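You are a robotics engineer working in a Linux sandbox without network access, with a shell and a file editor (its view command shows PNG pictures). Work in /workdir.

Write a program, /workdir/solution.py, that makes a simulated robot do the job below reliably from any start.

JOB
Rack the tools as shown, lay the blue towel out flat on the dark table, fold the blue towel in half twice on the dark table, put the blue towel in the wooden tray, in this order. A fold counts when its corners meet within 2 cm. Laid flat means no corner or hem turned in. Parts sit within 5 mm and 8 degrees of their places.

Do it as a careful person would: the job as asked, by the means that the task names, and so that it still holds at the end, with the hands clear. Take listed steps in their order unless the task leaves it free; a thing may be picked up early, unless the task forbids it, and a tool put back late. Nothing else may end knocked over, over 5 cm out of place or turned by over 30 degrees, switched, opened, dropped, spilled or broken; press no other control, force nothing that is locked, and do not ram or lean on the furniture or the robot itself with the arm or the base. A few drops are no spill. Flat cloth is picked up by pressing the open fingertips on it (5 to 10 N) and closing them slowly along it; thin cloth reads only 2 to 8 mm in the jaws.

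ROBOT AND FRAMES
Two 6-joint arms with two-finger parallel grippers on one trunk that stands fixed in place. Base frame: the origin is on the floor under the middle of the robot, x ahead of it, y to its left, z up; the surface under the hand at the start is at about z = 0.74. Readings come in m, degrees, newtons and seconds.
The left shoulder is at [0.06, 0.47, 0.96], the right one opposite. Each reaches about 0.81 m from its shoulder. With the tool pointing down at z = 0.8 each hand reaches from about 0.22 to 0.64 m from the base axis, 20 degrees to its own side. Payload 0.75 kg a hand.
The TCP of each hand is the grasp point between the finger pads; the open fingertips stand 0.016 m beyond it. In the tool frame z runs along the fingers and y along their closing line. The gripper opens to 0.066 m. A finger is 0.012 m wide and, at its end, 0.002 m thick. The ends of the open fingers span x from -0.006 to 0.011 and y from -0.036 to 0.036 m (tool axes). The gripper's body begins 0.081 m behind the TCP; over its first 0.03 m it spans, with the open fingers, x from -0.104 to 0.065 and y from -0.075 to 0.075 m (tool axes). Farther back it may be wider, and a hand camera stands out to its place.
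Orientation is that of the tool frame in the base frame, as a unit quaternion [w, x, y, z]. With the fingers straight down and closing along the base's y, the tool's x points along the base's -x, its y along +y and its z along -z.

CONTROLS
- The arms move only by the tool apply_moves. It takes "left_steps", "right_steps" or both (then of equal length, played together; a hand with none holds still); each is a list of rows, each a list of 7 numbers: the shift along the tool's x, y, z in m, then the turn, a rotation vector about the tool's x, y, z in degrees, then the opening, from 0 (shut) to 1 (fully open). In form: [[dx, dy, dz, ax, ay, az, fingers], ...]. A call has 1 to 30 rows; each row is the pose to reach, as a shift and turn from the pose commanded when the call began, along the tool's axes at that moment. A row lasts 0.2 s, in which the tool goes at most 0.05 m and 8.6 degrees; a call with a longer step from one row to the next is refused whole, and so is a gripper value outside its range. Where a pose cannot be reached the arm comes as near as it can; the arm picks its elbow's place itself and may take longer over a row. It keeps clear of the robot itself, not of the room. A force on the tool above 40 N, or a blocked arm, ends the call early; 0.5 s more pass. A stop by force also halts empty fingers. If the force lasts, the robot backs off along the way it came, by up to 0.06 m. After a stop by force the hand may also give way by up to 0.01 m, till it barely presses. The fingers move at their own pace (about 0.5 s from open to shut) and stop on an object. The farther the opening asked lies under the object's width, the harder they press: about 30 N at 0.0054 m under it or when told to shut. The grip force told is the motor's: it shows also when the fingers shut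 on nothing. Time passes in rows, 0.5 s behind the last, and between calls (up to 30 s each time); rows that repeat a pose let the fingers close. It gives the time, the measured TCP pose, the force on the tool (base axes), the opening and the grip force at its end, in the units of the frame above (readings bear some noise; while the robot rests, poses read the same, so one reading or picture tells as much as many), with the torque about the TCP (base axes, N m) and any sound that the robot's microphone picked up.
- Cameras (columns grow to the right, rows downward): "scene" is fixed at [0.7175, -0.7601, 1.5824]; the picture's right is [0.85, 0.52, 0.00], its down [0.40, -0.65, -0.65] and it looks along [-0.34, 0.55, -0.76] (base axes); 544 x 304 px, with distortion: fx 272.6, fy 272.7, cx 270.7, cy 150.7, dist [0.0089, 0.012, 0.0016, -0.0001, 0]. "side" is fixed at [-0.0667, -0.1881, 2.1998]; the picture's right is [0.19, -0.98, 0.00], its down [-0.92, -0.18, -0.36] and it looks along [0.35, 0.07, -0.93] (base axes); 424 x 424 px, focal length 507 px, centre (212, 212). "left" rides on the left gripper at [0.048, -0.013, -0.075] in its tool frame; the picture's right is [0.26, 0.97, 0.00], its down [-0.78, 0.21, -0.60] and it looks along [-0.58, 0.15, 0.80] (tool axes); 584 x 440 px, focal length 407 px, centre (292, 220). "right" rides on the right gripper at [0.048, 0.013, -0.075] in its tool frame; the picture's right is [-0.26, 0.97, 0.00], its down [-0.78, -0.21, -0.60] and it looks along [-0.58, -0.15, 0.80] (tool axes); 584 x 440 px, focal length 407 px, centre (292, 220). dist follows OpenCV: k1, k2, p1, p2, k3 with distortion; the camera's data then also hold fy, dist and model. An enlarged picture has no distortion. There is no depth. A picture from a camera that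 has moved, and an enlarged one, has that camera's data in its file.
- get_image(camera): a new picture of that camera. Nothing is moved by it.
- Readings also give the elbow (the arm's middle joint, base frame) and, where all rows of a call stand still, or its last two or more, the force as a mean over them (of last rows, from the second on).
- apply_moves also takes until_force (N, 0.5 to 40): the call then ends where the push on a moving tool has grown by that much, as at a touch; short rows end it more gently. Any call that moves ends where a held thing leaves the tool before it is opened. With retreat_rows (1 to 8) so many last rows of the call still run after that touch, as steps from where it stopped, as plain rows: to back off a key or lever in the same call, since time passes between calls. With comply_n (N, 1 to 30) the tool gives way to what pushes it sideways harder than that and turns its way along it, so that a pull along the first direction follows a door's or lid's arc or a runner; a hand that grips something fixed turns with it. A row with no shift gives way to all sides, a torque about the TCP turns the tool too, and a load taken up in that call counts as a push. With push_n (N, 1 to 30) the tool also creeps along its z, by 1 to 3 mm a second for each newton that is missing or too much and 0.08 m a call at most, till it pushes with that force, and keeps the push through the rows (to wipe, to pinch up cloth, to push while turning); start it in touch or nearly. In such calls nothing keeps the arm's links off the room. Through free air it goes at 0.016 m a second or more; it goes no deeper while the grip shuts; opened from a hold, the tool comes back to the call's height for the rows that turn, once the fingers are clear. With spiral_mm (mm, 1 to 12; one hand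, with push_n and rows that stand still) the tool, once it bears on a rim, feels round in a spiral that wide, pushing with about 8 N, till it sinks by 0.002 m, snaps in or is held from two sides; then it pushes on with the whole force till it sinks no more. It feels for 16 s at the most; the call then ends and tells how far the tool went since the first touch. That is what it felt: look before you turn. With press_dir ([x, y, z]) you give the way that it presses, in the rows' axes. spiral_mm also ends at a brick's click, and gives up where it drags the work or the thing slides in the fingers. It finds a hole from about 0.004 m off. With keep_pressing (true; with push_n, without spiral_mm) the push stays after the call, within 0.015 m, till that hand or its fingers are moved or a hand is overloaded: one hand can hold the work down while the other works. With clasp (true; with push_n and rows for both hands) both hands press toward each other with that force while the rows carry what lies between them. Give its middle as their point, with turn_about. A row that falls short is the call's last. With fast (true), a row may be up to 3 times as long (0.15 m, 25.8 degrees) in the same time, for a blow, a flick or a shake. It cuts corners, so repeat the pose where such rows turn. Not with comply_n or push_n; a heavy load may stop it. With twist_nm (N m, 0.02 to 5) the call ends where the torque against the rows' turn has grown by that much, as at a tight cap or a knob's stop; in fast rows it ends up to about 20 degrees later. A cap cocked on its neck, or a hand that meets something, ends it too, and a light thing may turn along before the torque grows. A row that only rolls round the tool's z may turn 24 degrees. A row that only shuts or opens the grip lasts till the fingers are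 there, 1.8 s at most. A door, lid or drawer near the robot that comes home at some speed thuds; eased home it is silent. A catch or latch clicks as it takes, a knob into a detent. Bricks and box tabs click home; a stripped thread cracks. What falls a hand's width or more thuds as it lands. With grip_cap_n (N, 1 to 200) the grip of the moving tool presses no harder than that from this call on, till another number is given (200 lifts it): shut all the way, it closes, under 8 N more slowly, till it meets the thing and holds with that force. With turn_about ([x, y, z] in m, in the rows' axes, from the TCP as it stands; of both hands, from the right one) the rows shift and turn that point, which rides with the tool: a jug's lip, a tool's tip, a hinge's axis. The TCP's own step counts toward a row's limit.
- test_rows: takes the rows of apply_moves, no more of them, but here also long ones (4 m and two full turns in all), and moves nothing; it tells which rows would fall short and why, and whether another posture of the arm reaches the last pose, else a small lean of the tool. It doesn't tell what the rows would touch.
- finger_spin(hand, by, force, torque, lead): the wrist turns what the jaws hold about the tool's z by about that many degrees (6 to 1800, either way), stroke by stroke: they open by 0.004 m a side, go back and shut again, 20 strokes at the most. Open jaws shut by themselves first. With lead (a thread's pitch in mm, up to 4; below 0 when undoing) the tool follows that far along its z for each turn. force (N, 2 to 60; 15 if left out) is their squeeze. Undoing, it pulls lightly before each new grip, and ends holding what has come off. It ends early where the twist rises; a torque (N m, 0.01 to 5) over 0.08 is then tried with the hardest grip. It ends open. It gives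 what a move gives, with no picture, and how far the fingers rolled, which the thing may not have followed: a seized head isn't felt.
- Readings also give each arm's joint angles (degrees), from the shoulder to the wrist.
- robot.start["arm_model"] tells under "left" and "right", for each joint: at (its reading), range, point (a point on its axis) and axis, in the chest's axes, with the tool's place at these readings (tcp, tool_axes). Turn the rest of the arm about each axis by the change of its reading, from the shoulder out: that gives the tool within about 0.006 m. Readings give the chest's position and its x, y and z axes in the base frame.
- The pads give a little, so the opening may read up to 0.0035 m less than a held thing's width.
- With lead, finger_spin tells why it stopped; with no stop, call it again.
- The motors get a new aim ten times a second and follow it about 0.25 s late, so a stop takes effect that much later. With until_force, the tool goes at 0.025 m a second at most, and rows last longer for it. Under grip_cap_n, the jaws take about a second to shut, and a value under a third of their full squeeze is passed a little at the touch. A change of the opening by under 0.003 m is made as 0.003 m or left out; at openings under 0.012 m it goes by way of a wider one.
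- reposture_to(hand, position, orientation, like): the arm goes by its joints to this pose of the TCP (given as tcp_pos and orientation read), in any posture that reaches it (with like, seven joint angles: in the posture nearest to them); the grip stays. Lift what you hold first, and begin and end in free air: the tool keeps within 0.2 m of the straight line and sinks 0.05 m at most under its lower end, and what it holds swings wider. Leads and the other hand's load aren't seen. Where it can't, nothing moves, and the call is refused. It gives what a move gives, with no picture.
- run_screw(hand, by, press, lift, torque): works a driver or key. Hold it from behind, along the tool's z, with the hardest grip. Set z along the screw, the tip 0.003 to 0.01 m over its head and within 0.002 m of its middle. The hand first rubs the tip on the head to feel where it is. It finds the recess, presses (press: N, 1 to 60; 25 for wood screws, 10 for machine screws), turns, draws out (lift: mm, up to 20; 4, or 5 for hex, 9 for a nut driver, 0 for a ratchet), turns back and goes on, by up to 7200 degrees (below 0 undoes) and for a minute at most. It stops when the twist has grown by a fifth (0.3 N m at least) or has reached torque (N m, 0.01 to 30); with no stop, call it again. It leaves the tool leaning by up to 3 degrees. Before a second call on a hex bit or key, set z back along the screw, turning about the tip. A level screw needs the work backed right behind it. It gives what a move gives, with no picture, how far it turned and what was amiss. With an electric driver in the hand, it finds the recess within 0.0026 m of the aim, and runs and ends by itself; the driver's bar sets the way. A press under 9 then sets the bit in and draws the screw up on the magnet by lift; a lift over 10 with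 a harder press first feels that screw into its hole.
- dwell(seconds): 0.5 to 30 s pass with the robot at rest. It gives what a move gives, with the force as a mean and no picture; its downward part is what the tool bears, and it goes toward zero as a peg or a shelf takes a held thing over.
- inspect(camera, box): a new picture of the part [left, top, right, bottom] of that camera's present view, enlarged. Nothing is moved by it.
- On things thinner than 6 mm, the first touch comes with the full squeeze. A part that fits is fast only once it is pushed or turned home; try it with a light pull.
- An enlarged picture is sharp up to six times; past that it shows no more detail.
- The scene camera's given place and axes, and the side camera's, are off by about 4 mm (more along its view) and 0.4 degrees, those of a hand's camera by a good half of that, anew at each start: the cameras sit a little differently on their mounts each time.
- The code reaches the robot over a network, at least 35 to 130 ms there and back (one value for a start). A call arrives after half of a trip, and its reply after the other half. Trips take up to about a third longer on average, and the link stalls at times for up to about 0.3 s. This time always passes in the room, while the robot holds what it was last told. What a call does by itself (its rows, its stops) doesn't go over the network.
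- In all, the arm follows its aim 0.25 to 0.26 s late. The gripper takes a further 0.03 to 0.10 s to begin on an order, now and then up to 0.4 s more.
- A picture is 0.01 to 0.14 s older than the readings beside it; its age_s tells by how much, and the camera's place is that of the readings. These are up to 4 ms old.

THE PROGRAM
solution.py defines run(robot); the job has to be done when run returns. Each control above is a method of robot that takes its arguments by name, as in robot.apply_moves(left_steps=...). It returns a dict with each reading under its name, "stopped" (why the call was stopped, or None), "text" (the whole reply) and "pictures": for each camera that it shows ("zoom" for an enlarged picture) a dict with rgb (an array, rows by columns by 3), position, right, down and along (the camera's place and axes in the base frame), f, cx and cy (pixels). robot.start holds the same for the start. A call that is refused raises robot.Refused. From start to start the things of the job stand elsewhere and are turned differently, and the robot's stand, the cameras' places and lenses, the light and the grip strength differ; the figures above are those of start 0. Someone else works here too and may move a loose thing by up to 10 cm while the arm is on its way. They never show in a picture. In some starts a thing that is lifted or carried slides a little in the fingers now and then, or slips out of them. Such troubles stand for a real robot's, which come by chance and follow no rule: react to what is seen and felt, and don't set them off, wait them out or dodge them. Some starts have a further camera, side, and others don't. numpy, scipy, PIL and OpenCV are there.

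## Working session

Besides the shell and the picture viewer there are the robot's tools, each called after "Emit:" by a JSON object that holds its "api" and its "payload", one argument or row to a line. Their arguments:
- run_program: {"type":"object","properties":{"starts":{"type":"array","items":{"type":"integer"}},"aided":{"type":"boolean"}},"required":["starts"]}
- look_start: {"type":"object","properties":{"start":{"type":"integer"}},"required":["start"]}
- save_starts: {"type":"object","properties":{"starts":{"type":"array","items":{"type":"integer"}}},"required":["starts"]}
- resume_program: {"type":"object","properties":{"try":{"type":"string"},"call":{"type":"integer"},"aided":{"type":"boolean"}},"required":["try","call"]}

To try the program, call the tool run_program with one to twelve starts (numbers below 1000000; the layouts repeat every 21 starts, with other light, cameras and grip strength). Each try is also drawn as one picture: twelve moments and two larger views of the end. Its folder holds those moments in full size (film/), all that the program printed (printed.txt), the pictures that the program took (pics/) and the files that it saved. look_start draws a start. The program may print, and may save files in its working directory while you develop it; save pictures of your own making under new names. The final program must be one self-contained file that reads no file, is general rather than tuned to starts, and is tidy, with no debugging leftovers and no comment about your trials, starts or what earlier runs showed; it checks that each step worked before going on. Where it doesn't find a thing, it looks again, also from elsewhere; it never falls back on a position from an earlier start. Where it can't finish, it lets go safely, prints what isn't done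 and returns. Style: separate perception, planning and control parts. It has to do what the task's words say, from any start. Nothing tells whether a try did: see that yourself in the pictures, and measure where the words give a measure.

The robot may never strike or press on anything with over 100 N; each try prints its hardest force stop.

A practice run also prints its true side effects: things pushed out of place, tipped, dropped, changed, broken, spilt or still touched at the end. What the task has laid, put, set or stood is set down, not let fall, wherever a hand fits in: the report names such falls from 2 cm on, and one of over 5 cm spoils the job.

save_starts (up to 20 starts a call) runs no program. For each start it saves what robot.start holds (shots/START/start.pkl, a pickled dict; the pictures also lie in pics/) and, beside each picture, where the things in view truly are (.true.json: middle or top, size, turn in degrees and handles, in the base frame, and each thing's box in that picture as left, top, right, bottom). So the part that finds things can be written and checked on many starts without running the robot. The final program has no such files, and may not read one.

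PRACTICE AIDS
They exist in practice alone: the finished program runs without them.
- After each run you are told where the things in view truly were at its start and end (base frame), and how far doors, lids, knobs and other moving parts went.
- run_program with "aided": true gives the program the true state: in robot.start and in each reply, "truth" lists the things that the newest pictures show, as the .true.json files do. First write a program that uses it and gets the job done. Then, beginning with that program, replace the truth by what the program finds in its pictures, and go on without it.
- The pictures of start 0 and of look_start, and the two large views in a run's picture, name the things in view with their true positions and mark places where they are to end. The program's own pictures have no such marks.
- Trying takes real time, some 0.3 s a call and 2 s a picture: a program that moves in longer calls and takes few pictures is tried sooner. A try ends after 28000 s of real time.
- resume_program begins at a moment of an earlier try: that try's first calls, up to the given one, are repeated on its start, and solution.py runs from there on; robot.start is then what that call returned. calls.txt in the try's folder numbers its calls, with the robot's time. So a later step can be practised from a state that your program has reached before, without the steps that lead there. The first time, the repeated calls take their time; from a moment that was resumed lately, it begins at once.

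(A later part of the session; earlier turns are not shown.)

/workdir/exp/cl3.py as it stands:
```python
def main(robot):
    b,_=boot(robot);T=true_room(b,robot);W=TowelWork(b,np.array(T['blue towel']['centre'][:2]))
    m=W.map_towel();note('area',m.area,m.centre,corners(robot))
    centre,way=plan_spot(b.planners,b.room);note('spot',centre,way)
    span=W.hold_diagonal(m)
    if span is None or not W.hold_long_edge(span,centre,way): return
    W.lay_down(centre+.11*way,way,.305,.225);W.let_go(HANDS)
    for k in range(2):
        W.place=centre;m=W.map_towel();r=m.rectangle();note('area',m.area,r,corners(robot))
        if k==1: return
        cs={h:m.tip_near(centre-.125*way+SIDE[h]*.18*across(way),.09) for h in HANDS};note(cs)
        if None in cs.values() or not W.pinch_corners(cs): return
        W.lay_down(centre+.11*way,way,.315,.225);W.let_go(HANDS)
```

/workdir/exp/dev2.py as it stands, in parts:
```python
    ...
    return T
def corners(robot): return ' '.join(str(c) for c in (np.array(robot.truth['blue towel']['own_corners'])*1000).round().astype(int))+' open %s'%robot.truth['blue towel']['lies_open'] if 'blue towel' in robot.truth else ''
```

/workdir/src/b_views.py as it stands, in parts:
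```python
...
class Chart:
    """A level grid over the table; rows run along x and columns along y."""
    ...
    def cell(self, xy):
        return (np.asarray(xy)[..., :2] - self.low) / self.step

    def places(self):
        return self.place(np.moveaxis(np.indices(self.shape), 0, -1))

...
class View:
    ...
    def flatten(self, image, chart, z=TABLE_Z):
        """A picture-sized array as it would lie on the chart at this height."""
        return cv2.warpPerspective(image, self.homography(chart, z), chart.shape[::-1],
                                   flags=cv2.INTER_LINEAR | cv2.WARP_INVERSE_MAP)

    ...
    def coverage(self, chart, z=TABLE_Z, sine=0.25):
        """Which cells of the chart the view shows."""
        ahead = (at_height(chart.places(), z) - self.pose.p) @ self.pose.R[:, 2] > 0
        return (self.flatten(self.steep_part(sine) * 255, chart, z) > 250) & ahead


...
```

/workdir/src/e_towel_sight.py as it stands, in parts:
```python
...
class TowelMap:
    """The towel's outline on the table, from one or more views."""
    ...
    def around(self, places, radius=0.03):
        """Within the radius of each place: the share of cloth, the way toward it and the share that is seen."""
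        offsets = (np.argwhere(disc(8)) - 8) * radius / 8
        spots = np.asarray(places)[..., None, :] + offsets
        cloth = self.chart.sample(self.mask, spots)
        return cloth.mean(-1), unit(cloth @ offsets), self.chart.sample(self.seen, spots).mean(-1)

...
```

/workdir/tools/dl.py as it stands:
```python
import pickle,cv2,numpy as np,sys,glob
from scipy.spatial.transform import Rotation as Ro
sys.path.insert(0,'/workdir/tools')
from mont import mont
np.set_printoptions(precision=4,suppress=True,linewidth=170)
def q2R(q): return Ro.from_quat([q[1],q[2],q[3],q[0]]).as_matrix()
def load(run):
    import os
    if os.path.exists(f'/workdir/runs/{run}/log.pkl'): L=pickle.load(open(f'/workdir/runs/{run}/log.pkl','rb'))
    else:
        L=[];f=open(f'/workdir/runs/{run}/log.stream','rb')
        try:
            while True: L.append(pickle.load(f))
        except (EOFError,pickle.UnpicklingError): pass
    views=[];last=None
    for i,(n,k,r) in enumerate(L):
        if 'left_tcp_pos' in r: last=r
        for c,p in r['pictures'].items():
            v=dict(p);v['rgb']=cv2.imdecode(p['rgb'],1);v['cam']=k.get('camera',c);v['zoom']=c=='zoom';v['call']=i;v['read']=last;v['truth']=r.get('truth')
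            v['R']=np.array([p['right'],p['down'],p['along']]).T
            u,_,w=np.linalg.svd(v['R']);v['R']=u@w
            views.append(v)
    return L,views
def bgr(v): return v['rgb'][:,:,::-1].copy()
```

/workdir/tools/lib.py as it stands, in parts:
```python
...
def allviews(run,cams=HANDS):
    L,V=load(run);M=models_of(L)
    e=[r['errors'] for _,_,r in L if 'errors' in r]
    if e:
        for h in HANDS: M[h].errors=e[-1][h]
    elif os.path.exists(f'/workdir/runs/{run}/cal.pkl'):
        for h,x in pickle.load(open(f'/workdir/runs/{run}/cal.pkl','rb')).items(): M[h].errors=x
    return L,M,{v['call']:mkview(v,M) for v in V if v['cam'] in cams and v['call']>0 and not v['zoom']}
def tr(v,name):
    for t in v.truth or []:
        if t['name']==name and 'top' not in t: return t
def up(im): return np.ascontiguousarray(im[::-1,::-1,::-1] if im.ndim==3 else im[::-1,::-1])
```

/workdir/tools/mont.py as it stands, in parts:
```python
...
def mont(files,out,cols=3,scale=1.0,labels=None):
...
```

View /workdir/view/a.png

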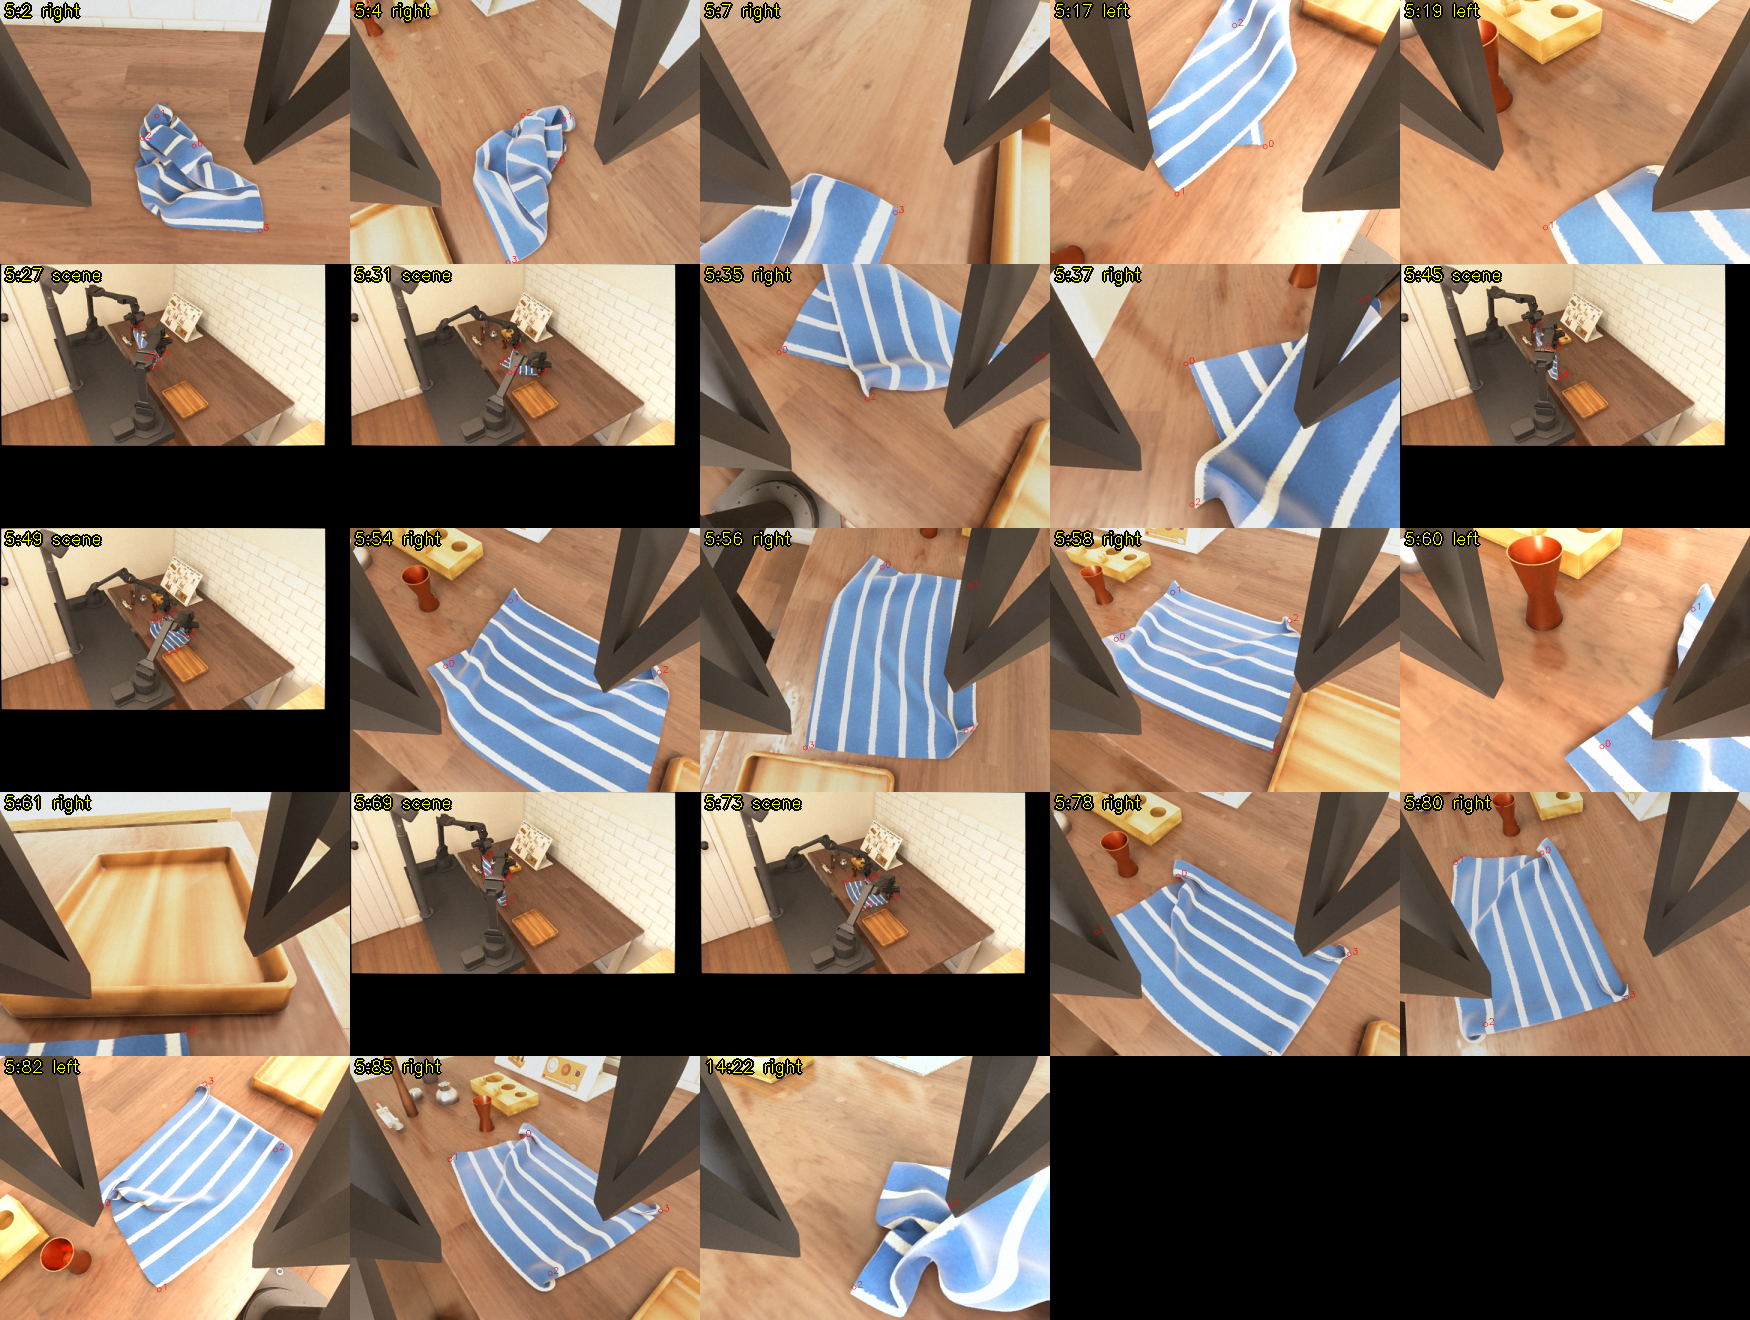

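```bash
cd /workdir && cat > tools/top.py <<'E'
import sys
from lib import *
# top.py cols step radius run:calls
cols=int(sys.argv[1]);step=float(sys.argv[2]);rad=float(sys.argv[3]);ims=[];lab=[]
for a in sys.argv[4:]:
    run,calls=a.split(':');L,M,V=allviews(run)
    for g in calls.split(','):
        if '-' in g: a,b=g.split('-');vs=[V[c] for c in range(int(a),int(b or 9999)+1) if c in V]
        else: vs=[V[int(c)] for c in g.split('+')]
        t=[tr(v,'blue towel') for v in vs if tr(v,'blue towel')];t=t[-1] if t else None
        ch=Chart.around(t['centre'] if t else TowelMap(vs).centre,rad,step);P=ch.places();best=np.zeros(ch.shape);im=np.zeros(ch.shape+(3,),np.uint8)
        for k,v in enumerate(vs):
            w=v.coverage(ch,.742,.4)*(1-.1*k);m=w>best;im[m]=v.flatten(v.rgb,ch,.742)[m];best=np.maximum(best,w)
        im=up(im)
        for k,p in enumerate(t['own_corners'] if t else []):
            q=tuple(int(x) for x in (np.array(ch.shape)-1-ch.cell(np.array(p)))[::-1]);cv2.circle(im,q,3,(0,0,255),1);cv2.putText(im,f'{k}:{(p[2]-.74)*1e3:.0f}',(q[0]+5,q[1]),0,.4,(0,0,255),1)
        ims.append(im);lab.append(f"{run.split('start')[1]}:{g}")
mont(ims,'/workdir/view/a.png',cols,1,lab)
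E
python3 tools/top.py 3 .0008 .23 009_start5:56+54,80+78+82 009_start3:78- 009_start4:36-38,53-55,68-70
```

```text
(no output)
```

View /workdir/view/a.png

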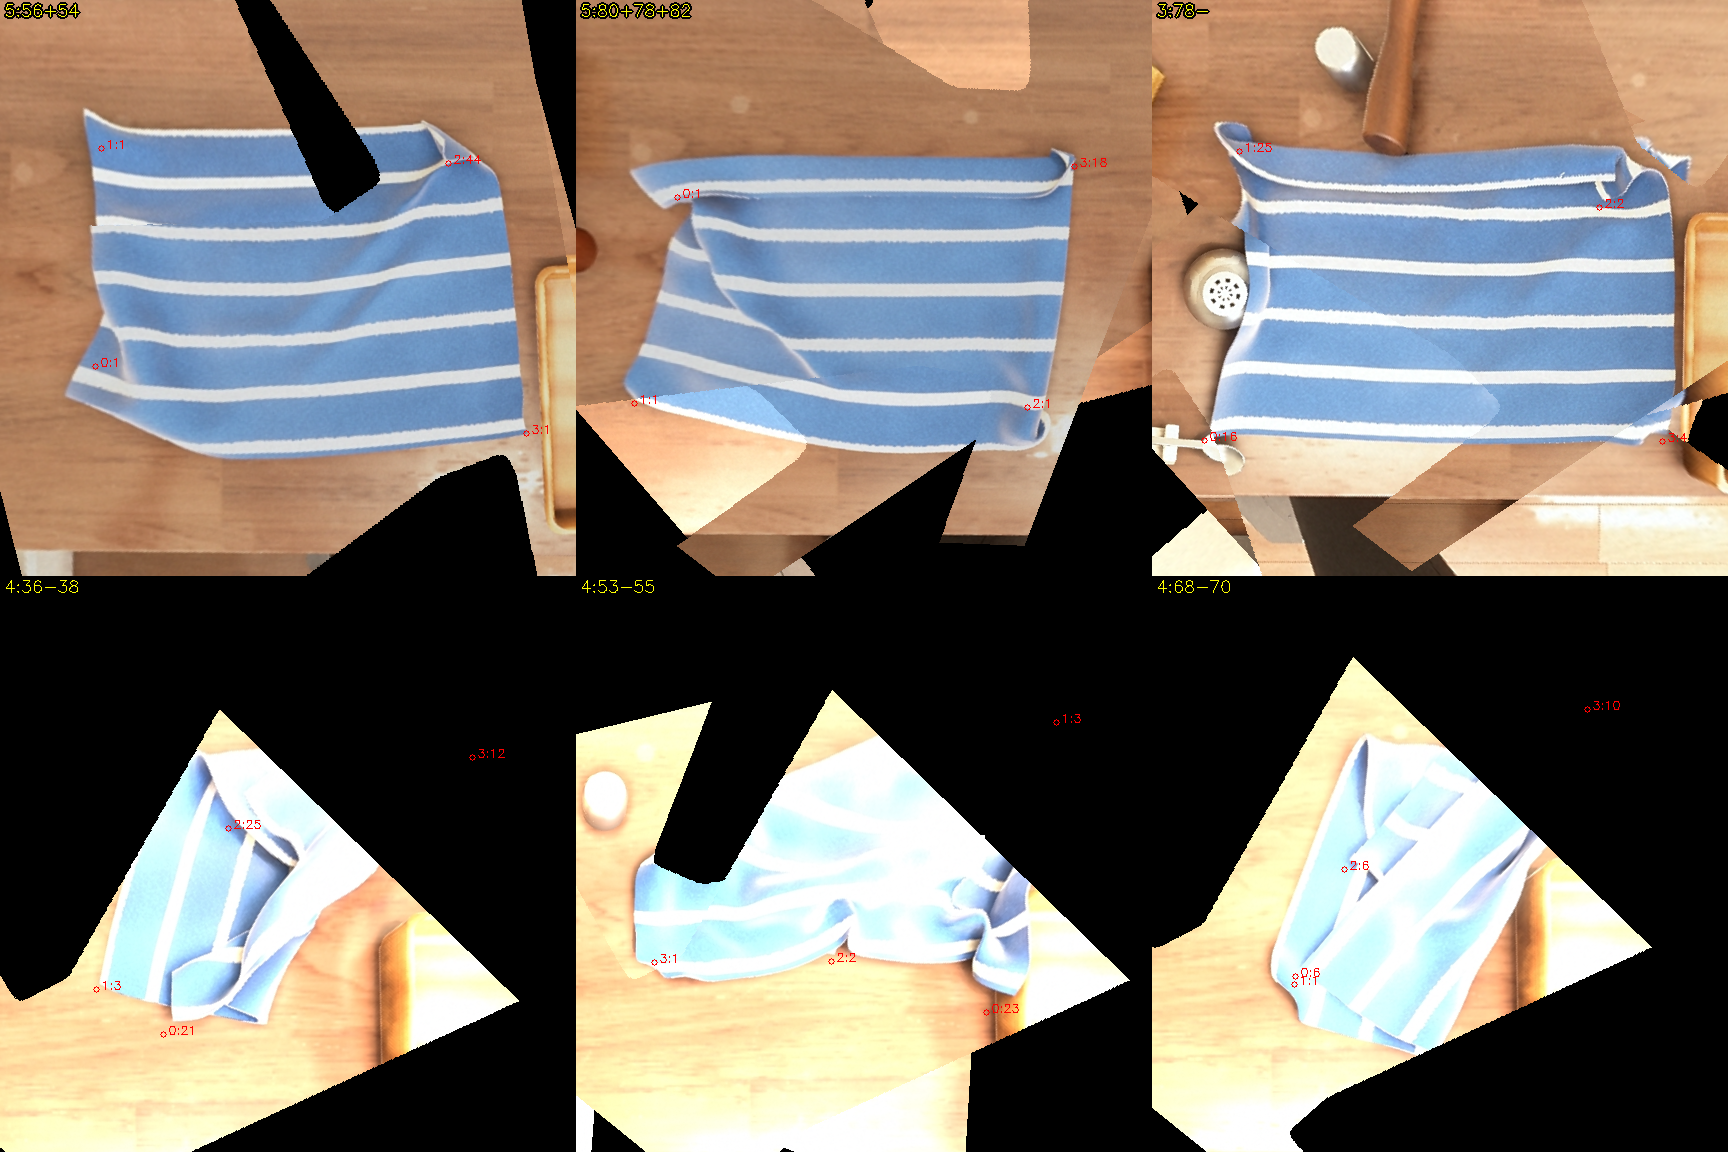

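```bash
cd /workdir; wc -l src/*.py exp/*.py tools/*; cat src/a_geometry.py
```

```text
    256 src/a_geometry.py
    215 src/b_views.py
     99 src/e_towel_sight.py
    127 src/g_planning.py
     63 src/h_towel_plan.py
    189 src/m_control.py
     27 src/p_survey.py
    182 src/r_towel.py
     48 exp/base.py
     17 exp/calib.py
     21 exp/cl1.py
     13 exp/cl2.py
     13 exp/cl3.py
     34 exp/ctl.py
     48 exp/dev.py
      8 exp/dev2.py
      0 tools/__pycache__
    100 tools/ba0.py
      3 tools/build.sh
     24 tools/dl.py
     29 tools/fake.py
     37 tools/fit0.py
     23 tools/kin0.py
     10 tools/lay.py
     19 tools/laydraw.py
     24 tools/lib.py
      8 tools/lint.py
     13 tools/mont.py
      2 tools/o.sh
     20 tools/sh.py
     18 tools/top.py
   1690 total
"""Rack the bar tools as the leaflet shows, then spread, fold and put away the blue towel.

Parts: geometry and kinematics, perception, planning, control, and the job itself.
Lengths are in metres, angles in degrees unless a name says otherwise, places in the base frame.
"""
from collections import namedtuple

import cv2
import numpy as np
from scipy import ndimage
from scipy.spatial.transform import Rotation

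# ======================================================================================
# Geometry and kinematics
# ======================================================================================

HANDS = ("left", "right")
OTHER = {"left": "right", "right": "left"}
SIDE = {"left": 1.0, "right": -1.0}
TABLE_Z = 0.74
TABLE_FRONT = 0.26
UP = np.array([0.0, 0.0, 1.0])
FINGERS_DOWN = np.diag([-1.0, 1.0, -1.0])
MAX_OPENING = 0.066
TIP_LENGTH = 0.016
CAMERA_PLACE = {"left": np.array([0.0477, -0.0125, -0.075]), "right": np.array([0.0477, 0.0125, -0.075])}

FINGERTIP = np.array([0.003, 0.0, TIP_LENGTH])
PATH_POINTS = 33

# Balls (x, y, z, radius) in the tool frame; a finger's y counts outward from its pad.
FINGER_BALLS = np.array([[-0.002, 0.001, 0.013, 0.003], [0.008, 0.001, 0.013, 0.003], [-0.004, 0.003, 0.0, 0.005],
                         [0.009, 0.003, 0.0, 0.005], [-0.008, 0.006, -0.018, 0.007], [0.013, 0.006, -0.018, 0.007],
                         [-0.012, 0.010, -0.040, 0.010], [0.020, 0.010, -0.040, 0.010], [-0.010, 0.012, -0.064, 0.014],
                         [0.012, 0.012, -0.064, 0.014]])
GRIPPER_BALLS = np.array([[x, y, -0.096, 0.018] for x in (-0.012, 0.012) for y in np.linspace(-0.06, 0.06, 6)]
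                         + [[0.054, y, -0.085, 0.014] for y in (-0.012, 0.012)]
                         + [[0.036, 0.0, -0.090, 0.014], [-0.080, 0.0, -0.113, 0.031], [-0.048, 0.0, -0.122, 0.022],
                            [0.0, 0.0, -0.125, 0.036], [0.0, 0.0, -0.160, 0.044], [0.0, 0.0, -0.200, 0.046]])

Pose = namedtuple("Pose", "p R")


class Trouble(Exception):
    """A step did not work, and no way is left to put it right."""


def unit(v):
    v = np.asarray(v, float)
    return v / np.maximum(np.linalg.norm(v, axis=-1, keepdims=True), 1e-12)


def length(v):
    return np.linalg.norm(v, axis=-1)


def wrap(angle):
    return (angle + 180.0) % 360.0 - 180.0


def bearing(v):
    return np.degrees(np.arctan2(v[..., 1], v[..., 0]))


def direction(angle):
    return np.stack([np.cos(np.radians(angle)), np.sin(np.radians(angle))], -1)


def across(v):
    """The plane vector turned a quarter turn to the left."""
    return np.stack([-v[..., 1], v[..., 0]], -1)


def at_height(xy, z):
    xy = np.asarray(xy, float)[..., :2]
    return np.concatenate([xy, np.broadcast_to(z, xy.shape[:-1])[..., None]], -1)


def turn(axis, angle):
    """Rotation matrices about the axis 0, 1 or 2."""
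    c, s = np.cos(np.radians(angle)), np.sin(np.radians(angle))
    R = np.zeros(np.shape(angle) + (3, 3))
    i, j = (axis + 1) % 3, (axis + 2) % 3
    R[..., axis, axis] = 1.0
    R[..., i, i], R[..., j, j], R[..., j, i], R[..., i, j] = c, c, s, -s
    return R


def from_rotvec(v):
    return Rotation.from_rotvec(v, degrees=True).as_matrix()


def to_rotvec(R):
    return Rotation.from_matrix(R).as_rotvec(degrees=True)


def nearest_rotation(M):
    u, _, vt = np.linalg.svd(M)
    return u @ vt


def attitude(yaw, tilt=0.0, lean=0.0):
    """Tool axes: the camera looks along yaw; the fingers are tilted that way and leant to its left."""
    return turn(2, yaw) @ turn(0, lean) @ turn(1, -np.asarray(tilt)) @ FINGERS_DOWN


def tool_at(place, R, point=FINGERTIP):
    """The tool pose with these axes that brings a point of the tool to the place."""
    return Pose(place - R @ point, R)


def options(*ranges):
    """All combinations of the values, as one array for each range."""
    return [grid.ravel() for grid in np.meshgrid(*ranges, indexing="ij")]


def raised(pose, height):
    return Pose(pose.p + height * UP, pose.R)


def gauss_newton(residuals, x, steps, rounds, scale=None, robust_rows=None):
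    """Minimise squared residuals; the first robust_rows of them count by a Cauchy loss of that scale."""
    x = np.array(x, float)
    for _ in range(rounds):
        r = residuals(x)
        J = np.stack([(residuals(x + d) - r) / d.sum() for d in np.diag(steps)], 1)
        w = np.ones(len(r))
        if scale is not None:
            w[:robust_rows] = 1.0 / (1.0 + (r[:robust_rows] / scale) ** 2)
        x -= np.linalg.lstsq(J * np.sqrt(w)[:, None], r * np.sqrt(w), rcond=None)[0]
    return x


class ArmModel:
    """Kinematics of one arm, with the errors of its joint readings and of its camera's mount."""

    JOINTS = [0, 1, 3, 4, 5, 6]

    def __init__(self, hand, start):
        model = start["arm_model"][hand]
        chest = np.array(start["chest position"])
        points = np.array(model["point"])[self.JOINTS] + chest
        tcp = np.array(model["tcp"]) + chest
        upper = points[2] - points[1]
        self.hand = hand
        self.shoulder = points[1]
        self.upper = length(upper)
        self.fore = length(points[4] - points[2])
        self.wrist = length(tcp - points[4])
        self.sense = np.sign(model["axis"][0][2])
        outward = upper[:2] @ direction(self.sense * model["at"][0])
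        self.crook = np.degrees(np.arctan2(outward, upper[2])) - model["at"][1]
        self.limits = np.array(model["range"])[self.JOINTS]
        axes = nearest_rotation(np.array(model["tool_axes"]).T)
        camera = camera_pose(start["pictures"][hand])
        self.mount = Pose(CAMERA_PLACE[hand], axes.T @ camera.R)
        self.camera_bias = camera.p - tcp - axes @ self.mount.p
        self.errors = np.zeros(12)

    def links(self, q):
        """Elbow, wrist and tool pose at true joint angles."""
        q = np.asarray(q, float)
        heading = turn(2, self.sense * q[..., 0])
        elbow = self.shoulder + self.upper * (heading @ turn(1, q[..., 1] + self.crook))[..., 2]
        fore = heading @ turn(1, q[..., 1] + q[..., 2] - 90.0)
        wrist = elbow + self.fore * fore[..., 0]
        R = fore @ turn(0, self.sense * q[..., 3]) @ turn(1, q[..., 4]) @ turn(0, self.sense * q[..., 5]) @ turn(1, 90.0)
        return elbow, wrist, Pose(wrist + self.wrist * R[..., 2], R)

    def forward(self, q):
        return self.links(q)[2]

    def inverse(self, pose):
        """Joint angles with the elbow up and the forearm rolled least; a pose too far off gives a straight arm."""
        w = pose.p - self.wrist * pose.R[..., 2] - self.shoulder
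        heading = np.degrees(np.arctan2(w[..., 1], w[..., 0]))
        d = length(w)
        a, b = self.upper, self.fore
        at_shoulder = np.degrees(np.arccos(np.clip((a * a + d * d - b * b) / (2 * a * d), -1, 1)))
        at_elbow = np.degrees(np.arccos(np.clip((d * d - a * a - b * b) / (2 * a * b), -1, 1)))
        q2 = np.degrees(np.arctan2(length(w[..., :2]), w[..., 2])) - at_shoulder - self.crook
        q3 = at_elbow + self.crook
        M = np.swapaxes(turn(2, heading) @ turn(1, q2 + q3 - 90.0), -1, -2) @ pose.R @ turn(1, -90.0)
        way = np.where(M[..., 2, 0] > 0, -1.0, 1.0)
        q4 = np.degrees(np.arctan2(way * M[..., 1, 0], -way * M[..., 2, 0]))
        q5 = way * np.degrees(np.arccos(np.clip(M[..., 0, 0], -1, 1)))
        q6 = np.degrees(np.arctan2(way * M[..., 0, 1], way * M[..., 0, 2]))
        return np.stack([self.sense * heading, q2, q3, self.sense * q4, q5, self.sense * q6], -1)

    def ease(self, q):
        """Degrees left to the nearest joint limit, straight elbow or far-rolled forearm."""
        read = q - self.errors[:6]
        room = np.minimum(read - self.limits[:, 0], self.limits[:, 1] - read).min(-1) - 3.0
        return np.minimum(room, np.minimum(q[..., 2] - self.crook - 18.0, 75.0 - np.abs(q[..., 3])))

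    def heading(self, p):
        return bearing(np.asarray(p)[..., :2] - self.shoulder[:2])

    def true_joints(self, read, angles):
        """True joint angles for a pose as read; the coarser angle readings settle a nearly straight wrist."""
        q = np.array(angles, float)[self.JOINTS]
        fine = self.inverse(read)
        return (fine if np.abs(fine - q).max() < 2.0 else q) + self.errors[:6]

    def camera_joints(self, camera):
        """The joint readings at which the camera is said to have this pose."""
        R = camera.R @ self.mount.R.T
        return self.inverse(Pose(camera.p - self.camera_bias - R @ self.mount.p, R))

    def true_camera(self, joints, errors=None):
        e = self.errors if errors is None else errors
        tool = self.forward(joints + e[:6])
        return Pose(tool.p + tool.R @ (self.mount.p + e[6:9]), tool.R @ from_rotvec(e[9:]) @ self.mount.R)

    def glide(self, start, end, points=None, turning=None):
        """Joint path on which the TCP goes straight, or through the points, while the wrist joints turn evenly."""
        if points is None:
            points = np.linspace(self.forward(start).p, self.forward(end).p, PATH_POINTS)
        if turning is None:
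            turning = np.linspace(0.0, 1.0, len(points))
        q = start + turning[:, None] * (end - start)
        for _ in range(7):
            p = self.forward(q).p
            J = np.stack([(self.forward(q + 0.01 * step).p - p) / 0.01 for step in np.eye(6)[:3]], -1)
            pull = np.linalg.solve(J @ np.swapaxes(J, 1, 2) + 1e-8 * np.eye(3), (points - p)[..., None])
            q[:, :3] += np.clip((np.swapaxes(J, 1, 2) @ pull)[..., 0], -15.0, 15.0)
        return q

    def straight(self, start, pose):
        """Joint path on which the tool shifts and turns evenly to a pose nearby."""
        p, R = self.forward(start)
        t = np.linspace(0.0, 1.0, PATH_POINTS)[:, None]
        return self.inverse(Pose(p + t * (pose.p - p), from_rotvec(t * to_rotvec(pose.R @ R.T)) @ R))

    def balls(self, q, opening):
        """Centres and radii of balls that cover the fingers, the gripper and the arm."""
        elbow, wrist, tool = self.links(q)
        finger = FINGER_BALLS + [0.0, opening / 2, 0.0, 0.0]
        hand = np.concatenate([finger, finger * [1.0, -1.0, 1.0, 1.0], GRIPPER_BALLS])
        t = np.linspace(0.0, 1.0, 7)[1:, None]
        centres = [tool.p[..., None, :] + hand[:, :3] @ np.swapaxes(tool.R, -1, -2),
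                   wrist[..., None, :] + t * (elbow - wrist)[..., None, :]]
        return np.concatenate(centres, -2), np.append(hand[:, 3], [0.042] * len(t))

    def looking_at(self, target, yaw, pitch, distance, lean=0.0):
        """The tool pose that puts the target between the fingers in the picture, seen pitch degrees off the vertical."""
        sight = unit(np.array([0.0, 0.0, TIP_LENGTH]) - self.mount.p)
        R = attitude(yaw, pitch - np.degrees(np.arctan2(-sight[0], sight[2])), lean)
        return Pose(np.asarray(target) - R @ self.mount.p - np.asarray(distance)[..., None] * (R @ sight), R)


def camera_pose(picture):
    axes = np.array([picture["right"], picture["down"], picture["along"]], float).T
    return Pose(np.array(picture["position"], float), nearest_rotation(axes))

wc: tools/__pycache__: Is a directory
```

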